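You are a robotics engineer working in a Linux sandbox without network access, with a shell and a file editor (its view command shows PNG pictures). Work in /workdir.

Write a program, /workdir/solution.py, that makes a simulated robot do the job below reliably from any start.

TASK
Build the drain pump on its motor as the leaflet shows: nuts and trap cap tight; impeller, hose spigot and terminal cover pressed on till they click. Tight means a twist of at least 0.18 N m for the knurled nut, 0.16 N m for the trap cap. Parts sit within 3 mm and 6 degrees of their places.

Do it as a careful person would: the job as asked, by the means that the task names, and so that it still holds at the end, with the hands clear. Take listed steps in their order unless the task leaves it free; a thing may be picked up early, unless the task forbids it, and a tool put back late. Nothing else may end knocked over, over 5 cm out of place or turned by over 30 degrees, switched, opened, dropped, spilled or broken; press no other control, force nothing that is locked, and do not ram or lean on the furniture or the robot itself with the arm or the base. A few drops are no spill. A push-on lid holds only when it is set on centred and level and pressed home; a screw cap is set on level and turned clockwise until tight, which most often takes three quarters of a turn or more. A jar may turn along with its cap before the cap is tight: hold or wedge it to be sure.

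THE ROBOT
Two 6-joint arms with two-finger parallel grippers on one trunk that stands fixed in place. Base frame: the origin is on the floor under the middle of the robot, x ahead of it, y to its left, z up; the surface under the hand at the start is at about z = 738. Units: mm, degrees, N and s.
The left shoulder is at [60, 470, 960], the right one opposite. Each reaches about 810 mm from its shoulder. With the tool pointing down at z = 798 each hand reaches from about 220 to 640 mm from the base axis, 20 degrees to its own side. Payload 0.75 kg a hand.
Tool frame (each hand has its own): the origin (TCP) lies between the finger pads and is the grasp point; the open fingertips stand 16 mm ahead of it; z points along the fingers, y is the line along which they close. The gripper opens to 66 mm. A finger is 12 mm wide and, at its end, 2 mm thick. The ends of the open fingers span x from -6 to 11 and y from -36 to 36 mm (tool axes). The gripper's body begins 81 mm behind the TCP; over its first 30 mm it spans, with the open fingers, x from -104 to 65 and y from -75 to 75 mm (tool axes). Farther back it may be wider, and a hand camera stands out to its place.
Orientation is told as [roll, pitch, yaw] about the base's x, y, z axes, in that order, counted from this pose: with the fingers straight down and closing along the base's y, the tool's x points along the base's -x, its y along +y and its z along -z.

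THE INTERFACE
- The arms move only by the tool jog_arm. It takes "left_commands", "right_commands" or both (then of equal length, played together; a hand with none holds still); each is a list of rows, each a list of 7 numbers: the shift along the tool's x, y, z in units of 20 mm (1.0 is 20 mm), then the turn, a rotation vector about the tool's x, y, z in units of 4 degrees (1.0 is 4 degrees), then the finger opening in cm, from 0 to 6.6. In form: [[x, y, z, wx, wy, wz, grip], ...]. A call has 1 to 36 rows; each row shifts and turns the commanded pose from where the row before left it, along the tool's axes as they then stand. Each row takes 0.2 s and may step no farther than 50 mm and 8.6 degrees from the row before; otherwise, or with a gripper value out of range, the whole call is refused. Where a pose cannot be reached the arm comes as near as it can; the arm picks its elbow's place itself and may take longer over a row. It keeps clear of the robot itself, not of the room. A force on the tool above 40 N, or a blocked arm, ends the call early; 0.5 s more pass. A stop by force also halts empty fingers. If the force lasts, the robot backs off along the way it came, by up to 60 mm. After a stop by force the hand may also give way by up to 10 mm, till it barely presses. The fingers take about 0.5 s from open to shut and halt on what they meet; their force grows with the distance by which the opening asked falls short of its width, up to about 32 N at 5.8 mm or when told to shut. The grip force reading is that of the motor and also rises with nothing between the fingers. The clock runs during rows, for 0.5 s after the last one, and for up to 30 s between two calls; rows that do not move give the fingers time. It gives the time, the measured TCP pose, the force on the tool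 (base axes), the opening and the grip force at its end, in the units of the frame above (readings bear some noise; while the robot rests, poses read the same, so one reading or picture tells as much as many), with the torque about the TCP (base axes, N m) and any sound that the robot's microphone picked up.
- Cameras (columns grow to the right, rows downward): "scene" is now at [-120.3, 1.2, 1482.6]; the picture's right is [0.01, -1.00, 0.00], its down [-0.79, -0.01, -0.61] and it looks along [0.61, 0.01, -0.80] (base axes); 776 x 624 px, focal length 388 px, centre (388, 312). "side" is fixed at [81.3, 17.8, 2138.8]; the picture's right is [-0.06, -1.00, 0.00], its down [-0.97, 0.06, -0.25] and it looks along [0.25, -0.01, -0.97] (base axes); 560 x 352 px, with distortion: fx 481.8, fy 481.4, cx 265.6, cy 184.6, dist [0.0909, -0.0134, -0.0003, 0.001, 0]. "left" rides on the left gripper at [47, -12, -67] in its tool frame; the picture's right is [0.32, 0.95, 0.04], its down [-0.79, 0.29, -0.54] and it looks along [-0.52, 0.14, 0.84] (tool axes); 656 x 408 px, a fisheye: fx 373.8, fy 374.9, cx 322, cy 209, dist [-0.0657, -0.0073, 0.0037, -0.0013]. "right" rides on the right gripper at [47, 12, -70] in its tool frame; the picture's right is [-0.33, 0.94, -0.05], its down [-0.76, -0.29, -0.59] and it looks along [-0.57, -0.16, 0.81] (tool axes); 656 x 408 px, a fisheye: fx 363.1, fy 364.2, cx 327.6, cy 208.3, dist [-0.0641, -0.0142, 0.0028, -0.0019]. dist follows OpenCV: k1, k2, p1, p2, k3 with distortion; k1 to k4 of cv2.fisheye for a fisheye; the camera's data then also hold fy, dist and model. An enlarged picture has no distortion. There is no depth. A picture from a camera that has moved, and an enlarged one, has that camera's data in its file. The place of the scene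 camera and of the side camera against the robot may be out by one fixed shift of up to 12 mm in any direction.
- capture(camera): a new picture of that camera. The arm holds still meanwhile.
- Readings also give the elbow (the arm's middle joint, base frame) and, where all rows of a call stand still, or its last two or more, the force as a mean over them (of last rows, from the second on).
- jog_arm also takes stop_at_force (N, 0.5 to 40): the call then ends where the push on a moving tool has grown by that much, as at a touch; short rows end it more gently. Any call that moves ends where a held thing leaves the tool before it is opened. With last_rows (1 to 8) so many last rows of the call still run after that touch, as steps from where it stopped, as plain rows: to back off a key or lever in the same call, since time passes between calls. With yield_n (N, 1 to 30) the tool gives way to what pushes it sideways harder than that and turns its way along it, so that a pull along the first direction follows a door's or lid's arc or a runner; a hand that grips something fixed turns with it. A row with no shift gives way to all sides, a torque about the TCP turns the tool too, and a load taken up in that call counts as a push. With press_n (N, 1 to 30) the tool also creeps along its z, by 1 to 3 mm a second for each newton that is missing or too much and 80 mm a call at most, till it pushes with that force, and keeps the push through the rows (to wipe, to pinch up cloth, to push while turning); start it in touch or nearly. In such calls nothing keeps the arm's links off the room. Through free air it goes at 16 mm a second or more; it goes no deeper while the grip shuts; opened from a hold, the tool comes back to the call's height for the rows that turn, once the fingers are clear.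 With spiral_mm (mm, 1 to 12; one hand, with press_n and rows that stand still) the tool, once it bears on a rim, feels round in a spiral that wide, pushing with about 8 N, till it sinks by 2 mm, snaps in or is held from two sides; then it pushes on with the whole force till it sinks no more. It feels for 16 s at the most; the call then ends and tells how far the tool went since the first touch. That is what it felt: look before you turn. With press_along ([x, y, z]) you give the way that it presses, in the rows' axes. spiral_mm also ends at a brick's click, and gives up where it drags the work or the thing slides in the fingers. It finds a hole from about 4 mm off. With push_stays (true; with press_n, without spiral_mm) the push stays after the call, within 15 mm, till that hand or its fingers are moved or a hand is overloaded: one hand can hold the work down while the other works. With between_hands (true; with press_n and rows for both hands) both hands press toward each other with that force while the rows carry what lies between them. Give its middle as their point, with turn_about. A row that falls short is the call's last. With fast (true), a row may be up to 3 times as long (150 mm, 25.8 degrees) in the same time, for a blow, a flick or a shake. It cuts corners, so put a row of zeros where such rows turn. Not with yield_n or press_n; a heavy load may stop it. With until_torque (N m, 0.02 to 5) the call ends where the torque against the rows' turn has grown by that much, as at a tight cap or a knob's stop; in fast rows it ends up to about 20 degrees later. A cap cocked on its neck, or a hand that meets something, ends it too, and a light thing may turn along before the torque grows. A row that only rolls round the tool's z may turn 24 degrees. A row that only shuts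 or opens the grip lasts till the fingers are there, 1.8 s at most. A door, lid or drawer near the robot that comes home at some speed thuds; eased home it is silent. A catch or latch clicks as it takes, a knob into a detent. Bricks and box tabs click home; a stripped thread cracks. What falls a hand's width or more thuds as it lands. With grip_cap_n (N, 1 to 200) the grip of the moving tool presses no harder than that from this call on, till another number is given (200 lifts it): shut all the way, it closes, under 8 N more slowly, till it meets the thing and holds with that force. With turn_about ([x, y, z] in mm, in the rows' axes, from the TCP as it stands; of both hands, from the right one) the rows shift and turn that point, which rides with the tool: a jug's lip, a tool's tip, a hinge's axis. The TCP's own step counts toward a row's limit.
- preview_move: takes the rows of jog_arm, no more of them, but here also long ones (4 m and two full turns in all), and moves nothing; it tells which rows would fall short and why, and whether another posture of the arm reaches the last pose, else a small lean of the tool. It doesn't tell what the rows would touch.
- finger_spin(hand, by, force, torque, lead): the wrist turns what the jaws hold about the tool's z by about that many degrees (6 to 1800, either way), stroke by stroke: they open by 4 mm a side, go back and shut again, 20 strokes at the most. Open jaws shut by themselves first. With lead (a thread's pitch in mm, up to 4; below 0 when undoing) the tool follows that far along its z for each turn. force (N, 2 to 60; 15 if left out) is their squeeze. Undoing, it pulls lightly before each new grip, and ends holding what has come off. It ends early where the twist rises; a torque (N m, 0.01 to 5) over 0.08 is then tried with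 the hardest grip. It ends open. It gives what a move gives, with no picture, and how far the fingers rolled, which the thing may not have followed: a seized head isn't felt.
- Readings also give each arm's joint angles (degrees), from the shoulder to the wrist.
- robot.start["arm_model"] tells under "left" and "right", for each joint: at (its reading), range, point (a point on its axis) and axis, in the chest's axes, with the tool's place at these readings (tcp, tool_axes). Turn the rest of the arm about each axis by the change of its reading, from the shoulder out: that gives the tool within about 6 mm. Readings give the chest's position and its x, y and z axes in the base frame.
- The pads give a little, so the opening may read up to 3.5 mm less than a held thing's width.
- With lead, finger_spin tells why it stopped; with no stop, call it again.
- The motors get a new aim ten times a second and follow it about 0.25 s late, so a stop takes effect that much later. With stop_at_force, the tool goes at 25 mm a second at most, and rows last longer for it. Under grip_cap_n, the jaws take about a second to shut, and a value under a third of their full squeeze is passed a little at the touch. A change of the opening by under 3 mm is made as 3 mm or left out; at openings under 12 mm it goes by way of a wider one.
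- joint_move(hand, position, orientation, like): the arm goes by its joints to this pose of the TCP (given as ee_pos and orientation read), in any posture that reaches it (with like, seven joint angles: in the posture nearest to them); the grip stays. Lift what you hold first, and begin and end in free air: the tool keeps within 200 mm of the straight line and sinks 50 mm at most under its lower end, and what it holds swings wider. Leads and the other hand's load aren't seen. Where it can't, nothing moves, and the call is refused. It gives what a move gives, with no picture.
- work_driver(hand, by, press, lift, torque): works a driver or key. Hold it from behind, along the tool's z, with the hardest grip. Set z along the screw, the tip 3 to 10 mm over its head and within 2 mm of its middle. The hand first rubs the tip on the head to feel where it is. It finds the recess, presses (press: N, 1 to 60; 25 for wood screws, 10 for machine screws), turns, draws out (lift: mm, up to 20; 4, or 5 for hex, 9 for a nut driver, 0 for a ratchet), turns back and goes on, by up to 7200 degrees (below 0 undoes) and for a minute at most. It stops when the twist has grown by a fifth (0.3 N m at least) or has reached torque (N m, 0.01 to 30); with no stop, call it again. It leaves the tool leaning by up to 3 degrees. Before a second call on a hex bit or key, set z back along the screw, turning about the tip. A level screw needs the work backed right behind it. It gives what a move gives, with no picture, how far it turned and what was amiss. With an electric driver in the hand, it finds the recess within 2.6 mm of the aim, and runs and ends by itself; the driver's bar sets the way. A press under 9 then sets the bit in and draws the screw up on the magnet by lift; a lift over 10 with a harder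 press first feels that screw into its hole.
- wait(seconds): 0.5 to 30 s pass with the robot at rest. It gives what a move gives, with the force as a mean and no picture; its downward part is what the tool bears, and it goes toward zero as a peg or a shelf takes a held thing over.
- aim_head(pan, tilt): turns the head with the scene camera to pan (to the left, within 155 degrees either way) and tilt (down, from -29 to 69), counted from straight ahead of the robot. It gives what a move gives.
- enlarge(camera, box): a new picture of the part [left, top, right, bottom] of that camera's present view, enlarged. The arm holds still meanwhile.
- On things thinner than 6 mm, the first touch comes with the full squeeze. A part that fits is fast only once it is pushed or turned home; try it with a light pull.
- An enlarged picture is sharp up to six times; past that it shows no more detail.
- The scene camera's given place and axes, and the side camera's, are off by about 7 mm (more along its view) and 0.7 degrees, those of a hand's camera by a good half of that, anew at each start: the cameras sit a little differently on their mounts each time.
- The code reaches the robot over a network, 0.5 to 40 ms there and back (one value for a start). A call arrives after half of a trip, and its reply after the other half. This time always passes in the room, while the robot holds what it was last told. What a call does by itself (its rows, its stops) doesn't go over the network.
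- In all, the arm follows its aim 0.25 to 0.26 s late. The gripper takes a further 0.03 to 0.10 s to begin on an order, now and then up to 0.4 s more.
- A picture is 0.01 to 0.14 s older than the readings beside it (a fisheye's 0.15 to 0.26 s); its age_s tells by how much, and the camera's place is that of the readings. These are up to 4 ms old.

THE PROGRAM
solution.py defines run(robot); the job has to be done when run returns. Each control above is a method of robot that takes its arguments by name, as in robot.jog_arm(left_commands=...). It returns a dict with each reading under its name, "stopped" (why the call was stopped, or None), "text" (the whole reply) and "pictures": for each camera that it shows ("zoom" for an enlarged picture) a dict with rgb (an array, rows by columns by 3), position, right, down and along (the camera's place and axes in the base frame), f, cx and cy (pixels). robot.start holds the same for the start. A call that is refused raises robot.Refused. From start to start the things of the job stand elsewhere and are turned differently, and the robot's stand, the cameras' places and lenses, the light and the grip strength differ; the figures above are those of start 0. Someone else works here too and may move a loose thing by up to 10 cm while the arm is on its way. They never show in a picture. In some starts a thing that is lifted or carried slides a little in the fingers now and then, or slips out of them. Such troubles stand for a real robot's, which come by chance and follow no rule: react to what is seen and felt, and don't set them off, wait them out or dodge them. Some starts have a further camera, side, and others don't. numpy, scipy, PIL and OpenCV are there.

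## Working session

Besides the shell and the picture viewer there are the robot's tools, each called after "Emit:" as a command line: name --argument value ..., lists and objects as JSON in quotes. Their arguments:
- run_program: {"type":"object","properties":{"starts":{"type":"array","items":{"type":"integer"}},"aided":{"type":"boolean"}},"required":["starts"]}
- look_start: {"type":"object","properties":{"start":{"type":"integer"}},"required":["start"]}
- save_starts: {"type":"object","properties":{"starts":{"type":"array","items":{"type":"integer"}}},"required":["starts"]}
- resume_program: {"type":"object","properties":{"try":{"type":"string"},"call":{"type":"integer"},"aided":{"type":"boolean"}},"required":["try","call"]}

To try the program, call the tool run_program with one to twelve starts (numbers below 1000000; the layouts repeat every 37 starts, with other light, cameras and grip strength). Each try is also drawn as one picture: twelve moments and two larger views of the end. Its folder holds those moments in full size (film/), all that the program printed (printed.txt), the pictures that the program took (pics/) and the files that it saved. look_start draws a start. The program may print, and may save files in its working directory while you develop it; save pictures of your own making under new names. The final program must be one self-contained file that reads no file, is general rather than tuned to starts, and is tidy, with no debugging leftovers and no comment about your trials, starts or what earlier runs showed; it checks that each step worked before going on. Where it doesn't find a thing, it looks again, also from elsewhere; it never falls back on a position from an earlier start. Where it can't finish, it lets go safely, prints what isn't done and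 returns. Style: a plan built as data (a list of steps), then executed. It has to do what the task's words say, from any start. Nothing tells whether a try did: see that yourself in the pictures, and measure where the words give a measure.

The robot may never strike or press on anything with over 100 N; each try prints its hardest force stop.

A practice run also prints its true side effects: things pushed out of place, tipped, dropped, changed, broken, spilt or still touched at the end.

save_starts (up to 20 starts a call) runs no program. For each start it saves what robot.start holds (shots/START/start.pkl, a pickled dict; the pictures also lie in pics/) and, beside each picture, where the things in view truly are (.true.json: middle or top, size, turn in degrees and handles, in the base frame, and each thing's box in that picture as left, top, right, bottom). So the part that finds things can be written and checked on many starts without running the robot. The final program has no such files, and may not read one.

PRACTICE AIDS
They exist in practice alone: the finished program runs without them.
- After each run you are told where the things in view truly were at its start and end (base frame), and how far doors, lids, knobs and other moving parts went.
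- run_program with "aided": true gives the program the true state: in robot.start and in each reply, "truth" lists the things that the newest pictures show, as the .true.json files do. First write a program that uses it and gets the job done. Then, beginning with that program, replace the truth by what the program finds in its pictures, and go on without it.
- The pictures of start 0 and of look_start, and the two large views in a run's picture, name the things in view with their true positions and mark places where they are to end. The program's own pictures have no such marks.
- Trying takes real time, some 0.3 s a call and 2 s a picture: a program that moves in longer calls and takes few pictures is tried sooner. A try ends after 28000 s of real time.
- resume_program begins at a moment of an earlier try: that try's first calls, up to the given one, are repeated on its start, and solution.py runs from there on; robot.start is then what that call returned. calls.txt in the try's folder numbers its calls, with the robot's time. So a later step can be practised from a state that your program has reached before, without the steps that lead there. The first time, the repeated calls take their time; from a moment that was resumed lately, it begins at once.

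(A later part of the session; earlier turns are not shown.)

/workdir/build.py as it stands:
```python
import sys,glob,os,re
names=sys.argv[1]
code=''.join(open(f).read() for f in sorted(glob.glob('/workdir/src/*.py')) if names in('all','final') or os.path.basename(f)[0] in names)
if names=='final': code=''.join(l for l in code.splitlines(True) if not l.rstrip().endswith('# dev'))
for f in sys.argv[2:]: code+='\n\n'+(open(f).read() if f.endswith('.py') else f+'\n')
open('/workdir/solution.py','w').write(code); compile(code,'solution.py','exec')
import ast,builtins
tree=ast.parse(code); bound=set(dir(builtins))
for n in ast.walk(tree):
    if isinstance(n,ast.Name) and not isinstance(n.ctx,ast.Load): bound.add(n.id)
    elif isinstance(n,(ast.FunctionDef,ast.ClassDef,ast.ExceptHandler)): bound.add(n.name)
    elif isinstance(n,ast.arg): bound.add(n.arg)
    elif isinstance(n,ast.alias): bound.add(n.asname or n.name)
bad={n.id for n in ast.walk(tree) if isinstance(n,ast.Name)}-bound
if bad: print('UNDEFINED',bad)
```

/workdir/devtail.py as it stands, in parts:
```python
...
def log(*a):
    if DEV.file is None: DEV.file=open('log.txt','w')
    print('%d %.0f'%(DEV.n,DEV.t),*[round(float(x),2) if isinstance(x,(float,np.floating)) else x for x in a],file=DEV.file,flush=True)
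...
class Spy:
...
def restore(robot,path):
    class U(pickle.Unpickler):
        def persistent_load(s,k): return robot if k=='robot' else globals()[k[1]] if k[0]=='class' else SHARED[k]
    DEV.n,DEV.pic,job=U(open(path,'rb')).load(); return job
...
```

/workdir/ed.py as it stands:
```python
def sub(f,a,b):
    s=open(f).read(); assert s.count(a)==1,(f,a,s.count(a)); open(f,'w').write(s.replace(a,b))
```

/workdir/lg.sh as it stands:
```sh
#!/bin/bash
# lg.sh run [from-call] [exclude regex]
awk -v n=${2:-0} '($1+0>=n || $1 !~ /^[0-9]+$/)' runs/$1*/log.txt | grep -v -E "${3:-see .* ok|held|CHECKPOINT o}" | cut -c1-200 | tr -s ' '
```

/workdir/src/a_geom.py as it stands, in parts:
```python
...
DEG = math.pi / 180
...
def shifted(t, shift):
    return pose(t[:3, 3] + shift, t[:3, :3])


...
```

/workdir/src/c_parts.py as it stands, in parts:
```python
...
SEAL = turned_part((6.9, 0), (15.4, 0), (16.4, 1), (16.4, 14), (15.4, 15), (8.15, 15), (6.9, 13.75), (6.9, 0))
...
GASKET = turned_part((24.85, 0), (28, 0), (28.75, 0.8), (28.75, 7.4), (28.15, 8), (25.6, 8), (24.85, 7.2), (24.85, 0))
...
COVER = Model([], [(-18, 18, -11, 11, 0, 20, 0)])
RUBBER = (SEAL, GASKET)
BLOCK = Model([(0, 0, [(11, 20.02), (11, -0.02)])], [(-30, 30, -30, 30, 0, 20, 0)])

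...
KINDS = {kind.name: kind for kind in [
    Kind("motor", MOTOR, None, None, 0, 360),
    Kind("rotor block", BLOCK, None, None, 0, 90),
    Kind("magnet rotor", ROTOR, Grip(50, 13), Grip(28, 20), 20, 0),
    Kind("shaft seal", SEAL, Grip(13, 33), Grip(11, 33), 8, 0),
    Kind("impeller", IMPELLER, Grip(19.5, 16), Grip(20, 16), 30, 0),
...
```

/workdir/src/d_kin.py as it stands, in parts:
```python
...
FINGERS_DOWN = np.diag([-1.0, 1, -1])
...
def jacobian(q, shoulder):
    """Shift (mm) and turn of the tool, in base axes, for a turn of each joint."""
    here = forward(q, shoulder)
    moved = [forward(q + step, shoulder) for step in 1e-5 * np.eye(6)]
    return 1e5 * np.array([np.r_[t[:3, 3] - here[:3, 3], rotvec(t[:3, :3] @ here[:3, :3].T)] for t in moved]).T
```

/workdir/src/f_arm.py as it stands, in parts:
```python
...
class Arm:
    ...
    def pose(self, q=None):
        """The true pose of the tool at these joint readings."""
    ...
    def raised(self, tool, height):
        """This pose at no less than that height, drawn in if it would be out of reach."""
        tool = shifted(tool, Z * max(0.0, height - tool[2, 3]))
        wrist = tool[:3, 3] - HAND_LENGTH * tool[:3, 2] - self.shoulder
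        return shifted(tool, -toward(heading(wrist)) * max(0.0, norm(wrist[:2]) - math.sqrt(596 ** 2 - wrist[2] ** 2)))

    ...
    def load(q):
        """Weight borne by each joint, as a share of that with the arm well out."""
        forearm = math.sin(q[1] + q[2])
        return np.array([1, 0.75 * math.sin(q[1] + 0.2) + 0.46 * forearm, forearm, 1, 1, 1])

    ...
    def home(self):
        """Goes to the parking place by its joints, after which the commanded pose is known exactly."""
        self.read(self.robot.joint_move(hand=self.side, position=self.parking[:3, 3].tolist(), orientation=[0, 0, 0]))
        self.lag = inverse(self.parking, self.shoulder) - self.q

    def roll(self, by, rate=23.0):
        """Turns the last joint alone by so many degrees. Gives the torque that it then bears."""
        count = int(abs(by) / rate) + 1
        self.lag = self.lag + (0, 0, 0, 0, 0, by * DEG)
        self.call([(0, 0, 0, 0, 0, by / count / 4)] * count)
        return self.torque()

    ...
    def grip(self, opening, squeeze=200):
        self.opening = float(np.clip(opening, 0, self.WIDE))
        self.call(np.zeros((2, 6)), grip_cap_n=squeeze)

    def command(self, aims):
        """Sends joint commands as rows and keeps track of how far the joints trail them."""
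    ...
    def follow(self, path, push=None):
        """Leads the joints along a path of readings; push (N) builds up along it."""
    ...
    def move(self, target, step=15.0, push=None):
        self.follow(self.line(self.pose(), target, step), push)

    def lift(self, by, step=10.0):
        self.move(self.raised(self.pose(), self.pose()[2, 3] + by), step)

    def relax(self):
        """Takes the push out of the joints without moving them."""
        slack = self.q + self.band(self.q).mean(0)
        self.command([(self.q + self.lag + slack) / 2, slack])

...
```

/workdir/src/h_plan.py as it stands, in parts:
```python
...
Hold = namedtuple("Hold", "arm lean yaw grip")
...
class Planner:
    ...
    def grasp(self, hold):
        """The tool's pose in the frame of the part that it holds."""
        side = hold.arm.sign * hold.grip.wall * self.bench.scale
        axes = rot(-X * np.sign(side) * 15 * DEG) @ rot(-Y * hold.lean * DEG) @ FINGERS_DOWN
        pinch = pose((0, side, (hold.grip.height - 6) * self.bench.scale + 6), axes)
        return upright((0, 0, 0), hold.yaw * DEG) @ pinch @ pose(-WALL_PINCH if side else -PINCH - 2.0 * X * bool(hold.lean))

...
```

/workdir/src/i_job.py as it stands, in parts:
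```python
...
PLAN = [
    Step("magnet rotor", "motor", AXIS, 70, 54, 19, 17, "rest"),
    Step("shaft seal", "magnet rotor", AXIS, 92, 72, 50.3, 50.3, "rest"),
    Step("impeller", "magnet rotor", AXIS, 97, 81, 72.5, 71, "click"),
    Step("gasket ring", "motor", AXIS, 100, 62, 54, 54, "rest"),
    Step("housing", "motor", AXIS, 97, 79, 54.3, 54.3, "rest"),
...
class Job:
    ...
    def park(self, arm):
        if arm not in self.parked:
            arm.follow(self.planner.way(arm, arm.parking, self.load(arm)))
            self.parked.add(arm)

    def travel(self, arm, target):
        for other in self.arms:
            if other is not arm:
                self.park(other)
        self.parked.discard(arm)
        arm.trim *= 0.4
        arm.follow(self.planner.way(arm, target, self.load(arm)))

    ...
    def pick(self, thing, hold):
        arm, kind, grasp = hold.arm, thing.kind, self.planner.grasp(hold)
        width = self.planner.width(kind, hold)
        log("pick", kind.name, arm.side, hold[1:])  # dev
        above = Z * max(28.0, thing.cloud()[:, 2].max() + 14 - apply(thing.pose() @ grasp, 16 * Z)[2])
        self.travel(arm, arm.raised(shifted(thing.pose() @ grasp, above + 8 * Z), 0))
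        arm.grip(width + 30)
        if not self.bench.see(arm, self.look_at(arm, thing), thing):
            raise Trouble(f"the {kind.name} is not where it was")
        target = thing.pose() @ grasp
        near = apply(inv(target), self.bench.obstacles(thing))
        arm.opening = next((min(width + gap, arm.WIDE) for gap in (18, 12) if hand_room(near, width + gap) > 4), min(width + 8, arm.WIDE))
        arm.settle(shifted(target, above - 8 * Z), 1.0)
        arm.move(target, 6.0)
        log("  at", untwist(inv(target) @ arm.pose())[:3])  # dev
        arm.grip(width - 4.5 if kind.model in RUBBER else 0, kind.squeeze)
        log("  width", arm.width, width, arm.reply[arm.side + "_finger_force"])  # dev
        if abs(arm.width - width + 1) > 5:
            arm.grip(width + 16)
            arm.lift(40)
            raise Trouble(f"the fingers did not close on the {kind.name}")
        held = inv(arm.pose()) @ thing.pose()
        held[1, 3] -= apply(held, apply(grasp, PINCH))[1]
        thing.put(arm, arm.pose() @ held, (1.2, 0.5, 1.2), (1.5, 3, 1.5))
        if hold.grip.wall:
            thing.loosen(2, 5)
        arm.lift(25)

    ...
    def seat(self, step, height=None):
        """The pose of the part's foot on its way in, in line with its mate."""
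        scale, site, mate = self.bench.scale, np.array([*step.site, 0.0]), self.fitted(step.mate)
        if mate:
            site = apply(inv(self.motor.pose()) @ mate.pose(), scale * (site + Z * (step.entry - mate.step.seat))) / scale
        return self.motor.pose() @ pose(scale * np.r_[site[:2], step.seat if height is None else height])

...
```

```bash
cd /workdir && ./lg.sh 026 44
```

```text
44 69 CHECKPOINT 0 call 44
44 69 pick magnet rotor left (0, 225, Grip(height=50, width=13, wall=0))
51 86 settle 1 [ 0.14 0.08 -0.65] [-0. -0.01 -0.03 -0.01 0.07 0.05]
52 87 at [ 0.18 0.73 -0.37]
53 89 width 12.1 13.35 19.4
58 98 settle 1 [ 0.68 0.77 -0.99] [-0.01 0.04 -0.27 -0.05 0.15 0.07]
63 104 settle 2 [-0.31 0.18 1.3 ] [-0. 0.01 0.04 -0.07 0.06 0.1 ]
64 108 lowered [ 0.06 -0.91 1.08] -0.95
70 115 seated [ 0.05 -0.72 -0.14] [ 0.02 -0.29]
70 115 seated [ 0.05 -0.69 -0. ] [-0.02 -0.15]
71 115 TRUTH magnet rotor [-0.6 0.2 47.7] foot [16.6 79.8] tilt 0 yaw 69.0 motor [297.0, 35.0, 808.0] 173.0
71 115 CHECKPOINT 1 call 71
71 115 pick shaft seal right (0, 60, Grip(height=13, width=33, wall=0))
78 130 settle 2 [-0.44 0.52 0.85] [-0.01 0. -0.2 -0.01 0.05 -0.11]
79 131 at [-0.69 0.31 -0.29]
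80 133 width 28.8 33.91 3.1
85 141 settle 0 [0.65 0.03 0.04] [-0. 0. -0.08 -0.01 0.02 -0.04]
93 152 settle 5 [-0.17 0.69 0.62] [ 0.02 -0.08 -0.03 -0.13 0. 0.01]
94 156 lowered [ 0.46 -0.72 6.58] 6.4
95 157 lowered [ 0.46 -0.75 6.48] 6.3
96 158 lowered [ 0.32 -0.69 6.47] 6.29
102 165 settle 2 [-0.11 0.28 0.21] [ 0.01 -0.28 0.28 -0.18 -0.06 -0.01]
103 169 lowered [ 0.75 -1.07 6.49] 6.32
104 170 lowered [ 0.71 -1. 6.49] 6.31
105 170 lowered [ 0.6 -0.91 6.49] 6.31
113 182 settle 4 [ 0.42 -0.17 -1.58] [-0.03 -0.57 0.44 -0.27 -0.32 -0.07]
114 185 lowered [-0.14 -0.83 6.9 ] 6.71
115 186 lowered [-0.16 -0.96 6.79] 6.61
116 187 lowered [-0.06 -1.88 6.8 ] 6.61
124 198 settle 4 [0.14 0.6 0.53] [-0.01 -0.33 0.37 -0.19 -0.02 -0. ]
125 201 lowered [ 1.21 -1.16 6.81] 6.62
126 202 lowered [ 1.13 -0.76 6.8 ] 6.61
127 203 lowered [ 1.13 -0.76 6.8 ] 6.61
135 214 settle 4 [-0.05 0.75 0.45] [-0.07 -0.37 0.7 -0.26 -0.32 -0.01]
136 218 lowered [-0.52 -0.99 7. ] 6.81
137 218 lowered [-0.46 -0.71 7.1 ] 6.9
138 219 lowered [-0.57 -0.69 6.99] 6.8
145 229 settle 3 [-0.55 0.57 -0.4 ] [-0.13 -0.43 0.42 -0.23 -0.23 -0.04]
146 232 lowered [ 0.24 -1.63 7.27] 7.07
147 233 lowered [ 0.24 -1.66 7.27] 7.07
148 234 lowered [ 0.25 -1.49 7.17] 6.98
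150 237 Traceback (most recent call last):
 File "solution.py", line 1235, in g
 try: f(robot)
 ~^^^^^^^
 File "solution.py", line 1277, in run
 for i in STEPS: trial(job,i)
 ~~~~~^^^^^^^
 File "solution.py", line 1263, in trial
 job.insert(step,hold); checkpoint(job,'o%d'%i)
 ~~~~~~~~~~^^^^^^^^^^^
 File "solution.py", line 1144, in insert
 raise Trouble(f"the {step.part} does not go in")
<run_path>.Trouble: the shaft seal does not go in
```

```bash
cd /workdir && python - <<'E'
from ed import sub
sub('src/i_job.py','92, 72, 50.3, 50.3','92, 72, 56, 50.3')
sub('src/i_job.py','width - 4.5 if kind.model in RUBBER','width - 3.8 if kind.model is SEAL')
sub('src/c_parts.py','RUBBER = (SEAL, GASKET)\n','')
E
python build.py all devtail.py exp3.py "CP='/workdir/runs/026_start17/cp/1.pkl'; STEPS=range(1,6); run=guarded(run)"
```

```text
(no output)
```

Emit:
resume_program --try "026_start17" --call 71 --aided true

```text
start 17: the program ran to its end; ended at 468 s after 237 calls; force stops 0; side effects: dp housing is still touched; picture: runs/027_start17/film.png
truly, at the start (base frame, mm): pump motor middle [297.0, 35.0, 808.0], turned 173.0 degrees; magnet rotor middle [524.0, 354.0, 782.0], turned 84.0 degrees; shaft seal middle [433.0, -96.0, 757.0]; gasket ring middle [337.0, 461.0, 753.0]; pump housing middle [409.0, 236.0, 788.0], turned -98.0 degrees; check valve middle [440.0, -11.0, 763.0], turned -73.0 degrees; coin strainer middle [252.0, -145.0, 770.0], turned 173.0 degrees; impeller middle [424.0, -330.0, 761.0], turned -103.0 degrees; knurled nut middle [307.0, 361.0, 758.0], turned -4.0 degrees; knurled nut middle [246.0, 462.0, 758.0], turned 44.0 degrees; knurled nut middle [231.0, -268.0, 758.0], turned 77.0 degrees; hose spigot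 middle [439.0, -212.0, 766.0], turned -125.0 degrees; trap cap middle [537.0, -256.0, 764.0], turned 62.0 degrees; terminal cover middle [559.0, -148.0, 760.0], turned -122.0 degrees; rotor block middle [285.0, 219.0, 780.0], turned 94.0 degrees
truly, at the end (base frame, mm): pump motor middle [258.0, 16.0, 808.0], turned 157.0 degrees; magnet rotor middle [253.0, 3.0, 798.0], turned 49.0 degrees; shaft seal middle [254.0, 3.0, 808.0]; gasket ring middle [253.0, 5.0, 808.0]; pump housing middle [243.0, -6.0, 844.0], turned 157.0 degrees; check valve middle [440.0, -11.0, 763.0], turned -73.0 degrees; coin strainer middle [252.0, -145.0, 770.0], turned 173.0 degrees; impeller middle [253.0, 3.0, 832.0], turned -133.0 degrees; knurled nut middle [229.0, -53.0, 866.0], turned 115.0 degrees; knurled nut middle [246.0, 462.0, 758.0], turned 44.0 degrees; knurled nut middle [231.0, -268.0, 758.0], turned 77.0 degrees; hose spigot middle [439.0, -212.0, 766.0], turned -125.0 degrees; trap cap middle [537.0, -256.0, 764.0], turned 62.0 degrees; terminal cover middle [559.0, -148.0, 760.0], turned -122.0 degrees; rotor block middle [285.0, 219.0, 780.0], turned 94.0 degrees; leaflet middle [716.0, 52.0, 892.0], turned -87.0 degrees
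```

```bash
cd /workdir && ./lg.sh 027 44
```

```text
71 0 pick shaft seal right (0, 60, Grip(height=13, width=33, wall=0))
77 128 settle 1 [-0.49 -0.1 -1.14] [-0.02 -0.04 0. 0.03 -0.01 -0.09]
78 130 at [ 0.66 0.27 -0.11]
79 132 width 28.8 33.91 3.0
85 141 settle 1 [-0.42 -0.82 -1.48] [ 0.08 0. -0.24 -0.21 0.07 0.03]
88 144 settle 0 [-0.41 0.17 0.51] [ 0.08 0. -0.24 -0.21 0.07 0.03]
89 146 lowered [-0.73 -0.13 6.07] 0.2
95 153 seated [-0.51 -1.25 1.52] [-2.48 0.5 ]
95 153 seated [-0.69 -1.06 0.13] [-0.92 0.11]
96 153 TRUTH shaft seal [-0.3 -1.8 57.4] foot [65.2] tilt None yaw None motor [297.0, 35.0, 808.0] 173.0
96 153 CHECKPOINT 2 call 96
96 153 pick impeller right (0, 165, Grip(height=19.5, width=16, wall=0))
103 166 settle 3 [-1.14 0.51 -0.03] [ 0.12 0.23 -0.48 -0.02 0.06 0.03]
104 167 at [1.78 0.61 1.08]
105 168 width 15.0 16.44 32.9
110 176 settle 1 [ 0.92 -0.4 -0.94] [ 0.19 0.05 -0.16 -0.2 0.01 0.11]
118 187 settle 5 [ 0.23 -0.62 -1.37] [ 0.14 0.11 -0.36 -0.17 -0.06 0.03]
119 188 lowered [-0.35 -0.62 1.99] 0.44
120 189 push 4 [-0.79 -0.36 1.07] [-1.9, -1.7, 13.2]
121 190 ! jog_arm {'heard': 'snap'}
121 190 push 7 [-0.52 0.11 0.47] [-1.3, -4.6, 17.9]
127 196 seated [-0.15 0.43 0.41] [0.25 0.21]
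127 196 seated [-0.26 0.34 0.05] [0.1 0.11]
128 196 TRUTH impeller [-0.6 0.2 80.8] foot [70.1 92.5] tilt 0 yaw -113.0 motor [297.0, 35.0, 808.0] 173.0
128 196 CHECKPOINT 3 call 128
128 196 pick gasket ring left (0, 330, Grip(height=5, width=4, wall=26.8))
136 212 settle 3 [ 0.65 -0.54 0.11] [-0.12 -0.16 0.18 -0.04 0.04 -0.19]
137 213 at [-0.09 0.39 -1.29]
138 215 width 1.1 4.11 5.4
143 225 settle 1 [-0.3 1.08 0.59] [-0.05 0.18 -0.31 -0.03 0.34 -0.05]
149 233 settle 3 [-0.62 -0.29 1.18] [ 0.07 -0.02 -0.14 -0.28 0.34 0.26]
152 238 settle 2 [ 0.05 -0.54 0.38] [ 0.07 0.07 -0.42 -0.23 0.54 0.03]
153 240 ring [ 0.55 -0.98 1.96]
159 247 seated [ 0.06 -0.42 0.71] [ 0.97 -0.92]
159 247 seated [-0.14 -0.24 0.02] [ 0.08 -0.13]
160 247 TRUTH gasket ring [ 0.4 0.3 57.4] foot [60.4] tilt None yaw None motor [297.0, 35.0, 808.0] 173.0
160 247 CHECKPOINT 4 call 160
160 247 pick housing left (0, 105, Grip(height=72, width=48, wall=0))
166 256 settle 2 [-0.41 0.42 0.35] [-0.19 0.13 -0.28 -0.05 0.31 -0.13]
167 257 at [-0.14 0.39 1.19]
168 258 width 47.1 49.3 33.3
181 282 settle 8 [-1.29 1.86 -4.43] [-0.05 0.4 -0.7 -0.27 0.7 -0.02]
190 294 settle 6 [-0.51 0.71 -0.56] [-0.11 0.29 -0.7 -0.24 0.7 -0.05]
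191 298 lowered [-0.7 0.03 0.71] 0.7
197 304 seated [-0.3 -0.32 0.43] [0.01 0.01]
197 304 seated [-0.32 -0.26 0.12] [0. 0.01]
198 304 TRUTH pump housing [ 5.7 12.7 92.5] foot [ 54.5 130.5] tilt 0 yaw 173.0 motor [297.0, 35.0, 808.0] 173.0
198 304 CHECKPOINT 5 call 198
198 304 pick knurled nut left (0, 0, Grip(height=11.5, width=25, wall=0))
208 320 settle 6 [-0.46 -0.68 0.46] [-0.6 -0.49 -0.17 -0.16 0.7 -0.32]
209 322 at [-0.9 -0.9 0.07]
210 323 width 24.6 25.66 22.8
219 339 settle 5 [-1.19 0.35 -1.98] [ 0.03 0.69 -0.7 -0.32 0.7 -0.03]
231 358 settle 8 [-0.76 1.62 -3.78] [-0.09 0.68 -0.7 -0.26 0.7 -0.09]
232 360 lowered [-0.51 -0.81 6.59] 1.23
233 361 roll 124.69 q6 158.93 lag [-0.14 0.75 -1.29 -0. 1. 0.77] tq -0.04 pinch [-0.39 -0.06 16.21] 24.6 22.9
234 361 TRUTH knurled nut [ 0.9 60.2 115.9] foot [107.1 123.7] tilt 0 yaw 141.0 motor [297.0, 35.0, 808.0] 173.0
237 367 roll -320 q6 -160.23 lag [-0.1 -0.75 -2.28 -0.13 1.61 -0.88] tq 0.03 pinch [-0.37 -1.2 13.97] 33.7 0.1
240 373 roll 321.24 q6 159.46 lag [ 0.07 -0.04 -1.88 -0.07 1.56 0.67] tq 0.02 pinch [ 1.68 -0.7 8.16] 24.4 6.7
241 373 TRUTH knurled nut [ 0.6 60.3 114.9] foot [106.1 122.7] tilt 0 yaw -176.0 motor [296.0, 36.0, 808.0] 172.0
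244 379 roll -320 q6 -159.81 lag [-1.44 -0.67 -2.01 -1.35 1.67 -0.77] tq 0.09 pinch [-13.68 -9.85 7.94] 32.3 0.0
247 386 roll 320.77 q6 159.5 lag [-0.04 -0.16 -1.65 -0.16 1.33 0.53] tq -0.0 pinch [ 3.23 -3.28 -0.7 ] 0.0 18.7
248 386 TRUTH knurled nut [ 0.5 60.3 113.9] foot [106.1 122.7] tilt 0 yaw 125.0 motor [256.0, 9.0, 808.0] 168.0
251 392 roll -320 q6 -158.81 lag [-2.21 -0.73 -1.14 -1.87 0.92 -1.74] tq 0.4 pinch [-20.52 -16.61 2.92] 31.9 0.0
254 399 roll 320.43 q6 159.42 lag [ 0.07 -0.07 -1.48 -0.17 1.2 0.47] tq -0.02 pinch [-2.37 -6.76 -3.3 ] 0.0 11.0
255 399 TRUTH knurled nut [ 0.6 59.6 113.9] foot [106.1 122.7] tilt 0 yaw 121.0 motor [257.0, 9.0, 808.0] 164.0
258 404 roll -320 q6 -158.57 lag [-2.05 -0.62 -1.49 -1.72 1.18 -2.05] tq 0.32 pinch [-23.86 -19.58 -0.46] 32.1 0.1
261 411 roll 320.45 q6 159.32 lag [ 0.04 -0.14 -1.49 -0.1 1.26 0.51] tq 0.02 pinch [-4.5 -9.26 -7.95] 0.0 26.2
262 411 TRUTH knurled nut [ 1.2 60.2 113.9] foot [106.1 122.7] tilt 0 yaw 120.0 motor [258.0, 15.0, 808.0] 163.0
265 416 roll -320 q6 -158.36 lag [-2.15 -0.78 -1.13 -1.51 0.89 -2.37] tq 0.36 pinch [-26.26 -22. -4.89] 32.1 0.0
268 423 roll 320.81 q6 159.48 lag [-0.01 -0.08 -1.46 -0.19 1.17 0.6 ] tq -0.05 pinch [ -8.63 -12.21 -11.22] 0.0 0.0
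269 423 TRUTH knurled nut [ -0.4 59.9 113.9] foot [106.1 122.7] tilt 0 yaw 117.0 motor [259.0, 17.0, 808.0] 160.0
272 429 roll -320 q6 -158.86 lag [-1.94 -0.73 -1.25 -1.49 0.93 -1.7 ] tq 0.38 pinch [-28.27 -24.18 -8.34] 32.3 0.1
275 436 roll 320.64 q6 159.02 lag [ 0.07 -0.19 -1.44 -0.23 1.24 1.06] tq -0.04 pinch [ -8.21 -13.6 -16.67] 0.0 8.8
276 436 TRUTH knurled nut [ 0.5 60.2 113.9] foot [106.1 122.7] tilt 0 yaw 117.0 motor [259.0, 22.0, 808.0] 160.0
279 441 roll -320 q6 -158.85 lag [-2.05 -0.67 -1.27 -1.72 1.17 -2.17] tq 0.42 pinch [-29.79 -25.93 -13.32] 31.9 0.0
284 447 roll -100 q6 -173.95 lag [ -1.46 -1. -1.48 -0.21 1.58 -87.17] tq 0.19 pinch [-27.78 -22.66 -16.66] 33.4 0.1
286 449 roll 1.5 q6 -173.89 lag [ -0.53 -1.05 -1.55 0.27 1.35 -85.74] tq 0.01 pinch [-18.23 -17.79 -17.57] 0.0 23.8
287 450 roll 1.5 q6 -172.64 lag [ -0.44 -1.03 -1.83 0.14 1.48 -85.49] tq -0.03 pinch [-17.36 -18.31 -18.79] 0.0 23.3
288 451 roll 1.5 q6 -171.48 lag [ -0.47 -1.05 -1.78 0.21 1.4 -85.15] tq -0.06 pinch [-17.33 -18.41 -18.78] 0.0 23.3
289 452 roll 1.5 q6 -169.89 lag [ -0.45 -1.05 -1.78 0.22 1.37 -85.23] tq -0.05 pinch [-17.13 -18.38 -18.78] 0.0 23.7
290 453 roll 1.5 q6 -168.64 lag [ -0.41 -1.07 -1.75 0.19 1.32 -84.98] tq -0.11 pinch [-16.84 -18.25 -18.78] 0.0 23.3
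291 454 roll 1.5 q6 -166.83 lag [ -0.41 -1.04 -1.49 0.18 0.93 -85.29] tq -0.06 pinch [-16.82 -18.27 -17.27] 0.0 23.3
292 454 roll 1.5 q6 -165.37 lag [ -0.4 -1.08 -1.47 0.15 1.24 -85.25] tq -0.05 pinch [-17.5 -17.32 -17.38] 0.0 23.5
293 455 roll 1.5 q6 -163.67 lag [ -0.4 -1.08 -1.46 0.15 1.23 -85.45] tq -0.06 pinch [-17.5 -17.32 -17.38] 0.0 23.4
294 456 roll 1.5 q6 -162.27 lag [ -0.41 -1.08 -1.46 0.13 1.21 -85.36] tq -0.06 pinch [-17.58 -17.43 -17.38] 0.0 23.6
295 457 roll 1.5 q6 -160.97 lag [ -0.41 -1.02 -1.58 0.14 1.35 -85.15] tq -0.04 pinch [-17.6 -17.42 -17.38] 0.0 24.2
296 458 roll 1.5 q6 -159.18 lag [ -0.4 -1.08 -1.45 0.11 1.21 -85.44] tq -0.05 pinch [-17.59 -17.44 -17.38] 0.0 23.0
297 459 roll 1.5 q6 -157.88 lag [ -0.4 -1.02 -1.58 0.12 1.36 -85.24] tq -0.03 pinch [-17.6 -17.42 -17.38] 0.0 23.3
298 460 roll 1.5 q6 -156.16 lag [ -0.4 -1.04 -1.53 0.18 1.21 -85.47] tq -0.03 pinch [-17.25 -17.59 -17.38] 0.0 23.6
299 461 roll 1.5 q6 -154.71 lag [ -0.4 -1.06 -1.45 0.34 1.29 -85.42] tq 0.02 pinch [-17.16 -16.73 -17.16] 0.0 24.1
300 462 roll 1.5 q6 -153.21 lag [ -0.41 -1.07 -1.45 0.32 1.31 -85.42] tq -0.04 pinch [-17.26 -16.75 -17.26] 0.0 23.7
301 463 roll 1.5 q6 -151.61 lag [ -0.41 -1.04 -1.51 0.31 1.35 -85.51] tq -0.04 pinch [-17.25 -16.85 -17.27] 0.0 23.5
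302 464 roll 1.5 q6 -150.01 lag [ -0.41 -1.04 -1.52 0.3 1.37 -85.62] tq -0.01 pinch [-17.35 -16.86 -17.27] 0.0 23.8
303 464 roll 1.5 q6 -148.52 lag [ -0.41 -1.02 -1.55 0.28 1.41 -85.6 ] tq -0.05 pinch [-17.36 -16.86 -17.27] 0.0 23.7
304 465 roll 1.5 q6 -147.04 lag [ -0.4 -1.01 -1.58 0.26 1.44 -85.59] tq -0.02 pinch [-17.36 -16.86 -17.27] 0.0 22.6
305 466 roll 1.5 q6 -145.62 lag [ -0.4 -1.1 -1.41 0.26 1.24 -85.5 ] tq -0.06 pinch [-17.35 -16.87 -17.27] 0.0 23.7
306 467 roll 1.5 q6 -144.25 lag [ -0.39 -1.08 -1.45 0.22 1.29 -85.38] tq -0.04 pinch [-17.35 -16.87 -17.27] 0.0 23.6
307 468 roll 1.5 q6 -142.65 lag [ -0.39 -1.06 -1.49 0.21 1.35 -85.48] tq -0.04 pinch [-17.46 -16.89 -17.27] 0.0 23.2
308 468 TRUTH knurled nut [ -0.3 60.4 113.9] foot [106.1 122.7] tilt 0 yaw 115.0 motor [258.0, 16.0, 808.0] 157.0
```

```bash
cd /workdir && cat > exp4.py <<'E'
def run(robot):
    robot=Spy(robot); job=restore(robot,'/workdir/runs/027_start17/cp/5.pkl')
    arm=job.arms[0]
    def rep(t): log(t,'q',arm.q/DEG,'lag-centre',(arm.lag-arm.SAG*arm.load(arm.q))/DEG)
    T=arm.raised(shifted(job.seat(PLAN[5],150),0*Z)@job.planner.grasp(Hold(arm,0,90,KINDS['knurled nut'].pinch)),0)
    for k in range(2):
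        arm.trim[:]=0
        job.travel(arm,T); rep('over')
        arm.move(shifted(T,-15*Z),5); rep('down')
        arm.move(T,5); rep('up')
        for j in range(3): arm.roll(40); rep('roll'); arm.roll(-40); rep('roll')
        job.park(arm); rep('park'); log(arm.reply['text'])
        arm.home(); rep('home')
E
python build.py all devtail.py exp4.py "run=guarded(run)"
```

```text
(no output)
```

Emit:
resume_program --try "027_start17" --call 198 --aided true

```text
start 17: the program ran to its end; ended at 340 s after 22 calls; force stops 0; side effects: none; picture: runs/028_start17/film.png
truly, at the start (base frame, mm): pump motor middle [297.0, 35.0, 808.0], turned 173.0 degrees; magnet rotor middle [524.0, 354.0, 782.0], turned 84.0 degrees; shaft seal middle [433.0, -96.0, 757.0]; gasket ring middle [337.0, 461.0, 753.0]; pump housing middle [409.0, 236.0, 788.0], turned -98.0 degrees; check valve middle [440.0, -11.0, 763.0], turned -73.0 degrees; coin strainer middle [252.0, -145.0, 770.0], turned 173.0 degrees; impeller middle [424.0, -330.0, 761.0], turned -103.0 degrees; knurled nut middle [307.0, 361.0, 758.0], turned -4.0 degrees; knurled nut middle [246.0, 462.0, 758.0], turned 44.0 degrees; knurled nut middle [231.0, -268.0, 758.0], turned 77.0 degrees; hose spigot middle [439.0, -212.0, 766.0], turned -125.0 degrees; trap cap middle [537.0, -256.0, 764.0], turned 62.0 degrees; terminal cover middle [559.0, -148.0, 760.0], turned -122.0 degrees; rotor block middle [285.0, 219.0, 780.0], turned 94.0 degrees
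truly, at the end (base frame, mm): pump motor middle [297.0, 35.0, 808.0], turned 173.0 degrees; magnet rotor middle [296.0, 22.0, 798.0], turned 64.0 degrees; shaft seal middle [297.0, 23.0, 808.0]; gasket ring middle [295.0, 22.0, 808.0]; pump housing middle [288.0, 10.0, 844.0], turned 173.0 degrees; check valve middle [440.0, -11.0, 763.0], turned -73.0 degrees; coin strainer middle [252.0, -145.0, 770.0], turned 173.0 degrees; impeller middle [296.0, 22.0, 832.0], turned -118.0 degrees; knurled nut middle [307.0, 361.0, 758.0], turned -4.0 degrees; knurled nut middle [246.0, 462.0, 758.0], turned 44.0 degrees; knurled nut middle [231.0, -268.0, 758.0], turned 77.0 degrees; hose spigot middle [439.0, -212.0, 766.0], turned -125.0 degrees; trap cap middle [537.0, -256.0, 764.0], turned 62.0 degrees; terminal cover middle [559.0, -148.0, 760.0], turned -122.0 degrees; rotor block middle [285.0, 219.0, 780.0], turned 94.0 degrees
```

```bash
cd /workdir && ./lg.sh 028 44 "^left|^right|^chest"
```

```text
199 306 over q [-66.53 45.23 46.24 1.73 87.68 34.92] lag-centre [-0.37 2.6 -3.04 -0.03 1.93 0.22]
200 307 down q [-66.64 45.58 48.56 2.03 84.91 35.2 ] lag-centre [-0.25 2.36 -1.66 -0.1 1.36 -0.06]
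201 309 up q [-66.62 45.7 45.47 2.03 87.88 35.23] lag-centre [-0.27 2.13 -2.25 -0.34 1.72 -0.48]
202 310 roll q [-66.72 45.98 44.86 1.86 88.44 74.45] lag-centre [-0.17 1.86 -1.64 -0.17 1.16 0.29]
203 311 roll q [-66.74 46.08 44.99 1.92 88.18 35.32] lag-centre [-0.16 1.75 -1.78 -0.23 1.42 -0.58]
204 312 roll q [-66.74 46.05 45.15 1.91 88.31 74.13] lag-centre [-0.16 1.79 -1.93 -0.22 1.29 0.61]
205 312 roll q [-66.72 46. 45.13 1.73 88.36 35.64] lag-centre [-0.17 1.83 -1.92 -0.04 1.24 -0.9 ]
206 313 roll q [-66.74 45.99 45.06 1.81 88.43 74.03] lag-centre [-0.15 1.84 -1.84 -0.12 1.17 0.72]
207 314 roll q [-66.72 46.05 44.81 1.81 88.59 35.55] lag-centre [-0.17 1.79 -1.59 -0.12 1.01 -0.81]
208 319 park q [ 6.87 -26.22 114.62 1.45 91.21 11.21] lag-centre [ 0.02 -0.64 -0.6 0.14 1.18 -0.36]
208 319 t: 319.4
head pan, tilt: [14.8, 57.7]
209 320 home q [ 7.29 -26.08 114.06 0.26 92.49 7.6 ] lag-centre [ 0.45 0.53 -0.31 -0.26 0.17 0.14]
210 326 over q [-66.85 46.95 42.67 2.01 89.59 34.95] lag-centre [-0.04 0.89 0.55 -0.08 -0.55 0.19]
211 327 down q [-66.72 46.19 47.3 1.76 85.88 35.07] lag-centre [ 0.09 -0.89 -0.39 -0.07 0.39 0.06]
212 328 up q [-66.7 46.24 44.32 1.74 88.95 34.89] lag-centre [ 0.03 1.59 -1.1 0. 0.64 -0.14]
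213 329 roll q [-66.69 46.56 43.4 1.78 89.61 74.42] lag-centre [ 0.02 1.28 -0.18 -0.04 -0.01 0.33]
214 330 roll q [-66.69 46.62 43.4 1.84 89.29 35.3 ] lag-centre [ 0.02 1.22 -0.18 -0.1 0.3 -0.56]
215 331 roll q [-66.68 46.74 43.11 1.81 89.62 74.23] lag-centre [ 0.01 1.1 0.11 -0.07 -0.02 0.52]
216 332 roll q [-66.68 46.69 43.23 1.79 89.68 35.12] lag-centre [ 0.01 1.15 -0.01 -0.05 -0.08 -0.38]
217 333 roll q [-66.7 46.6 43.4 1.84 89.37 74.5 ] lag-centre [ 0.03 1.24 -0.18 -0.1 0.23 0.24]
218 334 roll q [-66.71 46.79 42.73 1.79 90.06 35.51] lag-centre [ 0.04 1.05 0.49 -0.05 -0.46 -0.76]
219 339 park q [ 7.1 -26.31 113.37 1.59 92.73 11.38] lag-centre [-0.21 -0.56 0.65 0. -0.33 -0.54]
219 339 t: 339.0
head pan, tilt: [14.8, 57.7]
220 340 home q [ 7.74 -26.08 113.43 0.01 92.75 8.44] lag-centre [ 0. 0.53 0.32 -0.01 -0.09 -0.7 ]
```

```bash
cd /workdir && cat > exp4.py <<'E'
def run(robot):
    robot=Spy(robot); job=restore(robot,'/workdir/runs/027_start17/cp/5.pkl')
    arm=job.arms[0]; job.park(arm); arm.trim[:]=0
    def probe(t):
        q=arm.q.copy(); L=[]; b=np.array([3,5,4,3,3,3])*DEG
        for s in (1,-1,1,-1):
            arm.follow([q+s*b*k for k in (1,1,.6,.3,.1,0)]); L.append(arm.lag-arm.SAG*arm.load(arm.q))
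        d=np.mean(L,0); log(t,d/DEG,(jacobian(arm.q,arm.shoulder)@d)*[1,1,1,57,57,57]); arm.home()
    probe('drifted'); probe('fresh')
    for k in range(3): arm.command([arm.q+arm.lag+np.array([0,0,1,0,-1,0])*DEG*0.4*(i+1)/36 for i in range(36)])
    probe('tiny rows')
    for k in range(4): arm.grip(0,8); arm.grip(40)
    probe('grips')
    q0=arm.q.copy()
    for q3 in (38,30,22):
        arm.command([np.array([-30,45,q3,0,135-q3,0])*DEG]); log(arm.lag/DEG,arm.reply['text'][-200:]); arm.follow([q0]); probe('far %d'%q3)
    for k in range(3): arm.roll(150); arm.roll(-150)
    probe('rolls')
    P=pose((400,520,job.bench.top+16),FINGERS_DOWN); arm.move(shifted(P,20*Z),30); arm.move(shifted(P,-3*Z),5); arm.grip(0,8); arm.lift(25); arm.follow([q0]); probe('table')
    arm.move(shifted(P,20*Z),30); arm.move(shifted(P,-3*Z),5); arm.follow([arm.q]*2,-12*Z); log(arm.lag/DEG); arm.relax(); arm.grip(30); arm.lift(25); arm.follow([q0]); probe('table push')
E
python build.py all devtail.py exp4.py "run=guarded(run)"
```

```text
(no output)
```

Emit:
resume_program --try "027_start17" --call 198 --aided true

```text
start 17: the program ran to its end; ended at 494 s after 86 calls; force stops 0; side effects: none; picture: runs/029_start17/film.png
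truly, at the start (base frame, mm): pump motor middle [297.0, 35.0, 808.0], turned 173.0 degrees; magnet rotor middle [524.0, 354.0, 782.0], turned 84.0 degrees; shaft seal middle [433.0, -96.0, 757.0]; gasket ring middle [337.0, 461.0, 753.0]; pump housing middle [409.0, 236.0, 788.0], turned -98.0 degrees; check valve middle [440.0, -11.0, 763.0], turned -73.0 degrees; coin strainer middle [252.0, -145.0, 770.0], turned 173.0 degrees; impeller middle [424.0, -330.0, 761.0], turned -103.0 degrees; knurled nut middle [307.0, 361.0, 758.0], turned -4.0 degrees; knurled nut middle [246.0, 462.0, 758.0], turned 44.0 degrees; knurled nut middle [231.0, -268.0, 758.0], turned 77.0 degrees; hose spigot middle [439.0, -212.0, 766.0], turned -125.0 degrees; trap cap middle [537.0, -256.0, 764.0], turned 62.0 degrees; terminal cover middle [559.0, -148.0, 760.0], turned -122.0 degrees; rotor block middle [285.0, 219.0, 780.0], turned 94.0 degrees
truly, at the end (base frame, mm): pump motor middle [297.0, 35.0, 808.0], turned 173.0 degrees; shaft seal middle [297.0, 23.0, 808.0]; gasket ring middle [295.0, 22.0, 808.0]; pump housing middle [288.0, 10.0, 844.0], turned 173.0 degrees; check valve middle [440.0, -11.0, 763.0], turned -73.0 degrees; coin strainer middle [252.0, -145.0, 770.0], turned 173.0 degrees; impeller middle [296.0, 22.0, 832.0], turned -118.0 degrees; knurled nut middle [307.0, 361.0, 758.0], turned -4.0 degrees; knurled nut middle [246.0, 462.0, 758.0], turned 44.0 degrees; knurled nut middle [231.0, -268.0, 758.0], turned 77.0 degrees; hose spigot middle [439.0, -212.0, 766.0], turned -125.0 degrees; trap cap middle [537.0, -256.0, 764.0], turned 62.0 degrees; terminal cover middle [559.0, -148.0, 760.0], turned -122.0 degrees; rotor block middle [285.0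, 219.0, 780.0], turned 94.0 degrees
```

```bash
cd /workdir && ./lg.sh 029 44 "^left|^right|^chest"
```

```text
203 317 drifted [-0.96 -0.19 -0.41 0.23 0.78 -0.89] [-1.24 -3.17 2.86 0.19 0.19 -0.05]
208 325 fresh [ 0.01 -0.13 0.17 -0.06 -0.1 0.08] [-0.42 -0.22 -0.36 -0.05 -0.07 -0.07]
216 357 tiny rows [ 0.05 -0.13 -0.91 0.01 0.97 -0.03] [-0.38 0.18 5.27 0.02 -0.07 0.07]
229 384 grips [ 0.03 -0. -0.02 -0.03 -0.02 0.05] [ 0.15 0.02 0.12 -0.03 -0.05 -0.02]
231 388 [-0.36 -0.46 -0.36 0.1 -0.38 -0.25] , 1255.0]
head pan, tilt: [14.8, 57.7]
236 400 far 38 [-0.04 0.1 -0.06 0.04 -0.1 -0.16] [ 0.74 0.1 -0.09 0.05 -0.05 0.12]
238 404 [-0.32 0.08 -1.25 -0.21 0.07 -0.37] , 1255.0]
head pan, tilt: [14.8, 57.7]
243 416 far 30 [-0.24 -0.17 0.09 0.1 -0.08 -0.23] [-0.27 -0.63 0.21 0.12 -0.15 -0. ]
245 421 [-0.2 -3.2 4.9 -0.1 -3. -0.1] , 1255.0]
head pan, tilt: [14.8, 57.7]
250 433 far 22 [ 0.02 -0.08 0.06 -0.01 -0.03 -0.06] [-0.25 -0.01 -0.01 -0. -0.05 0.07]
261 453 rolls [-0.04 -0.07 0.08 -0.03 -0.08 0.09] [-0.1 -0.27 -0.16 -0.03 -0.07 -0.12]
271 475 table [-0.23 -0.19 -0.05 0.05 0.08 -0.18] [-0.34 -0.77 0.98 0.07 -0.15 -0.05]
275 480 [-0.04 1.86 0.8 -0.23 -0.01 0.16]
283 494 table push [ 0.08 -0.2 0.07 0.03 0.15 0.1 ] [-1.17 0.25 0.44 0.02 0.03 -0.03]
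```

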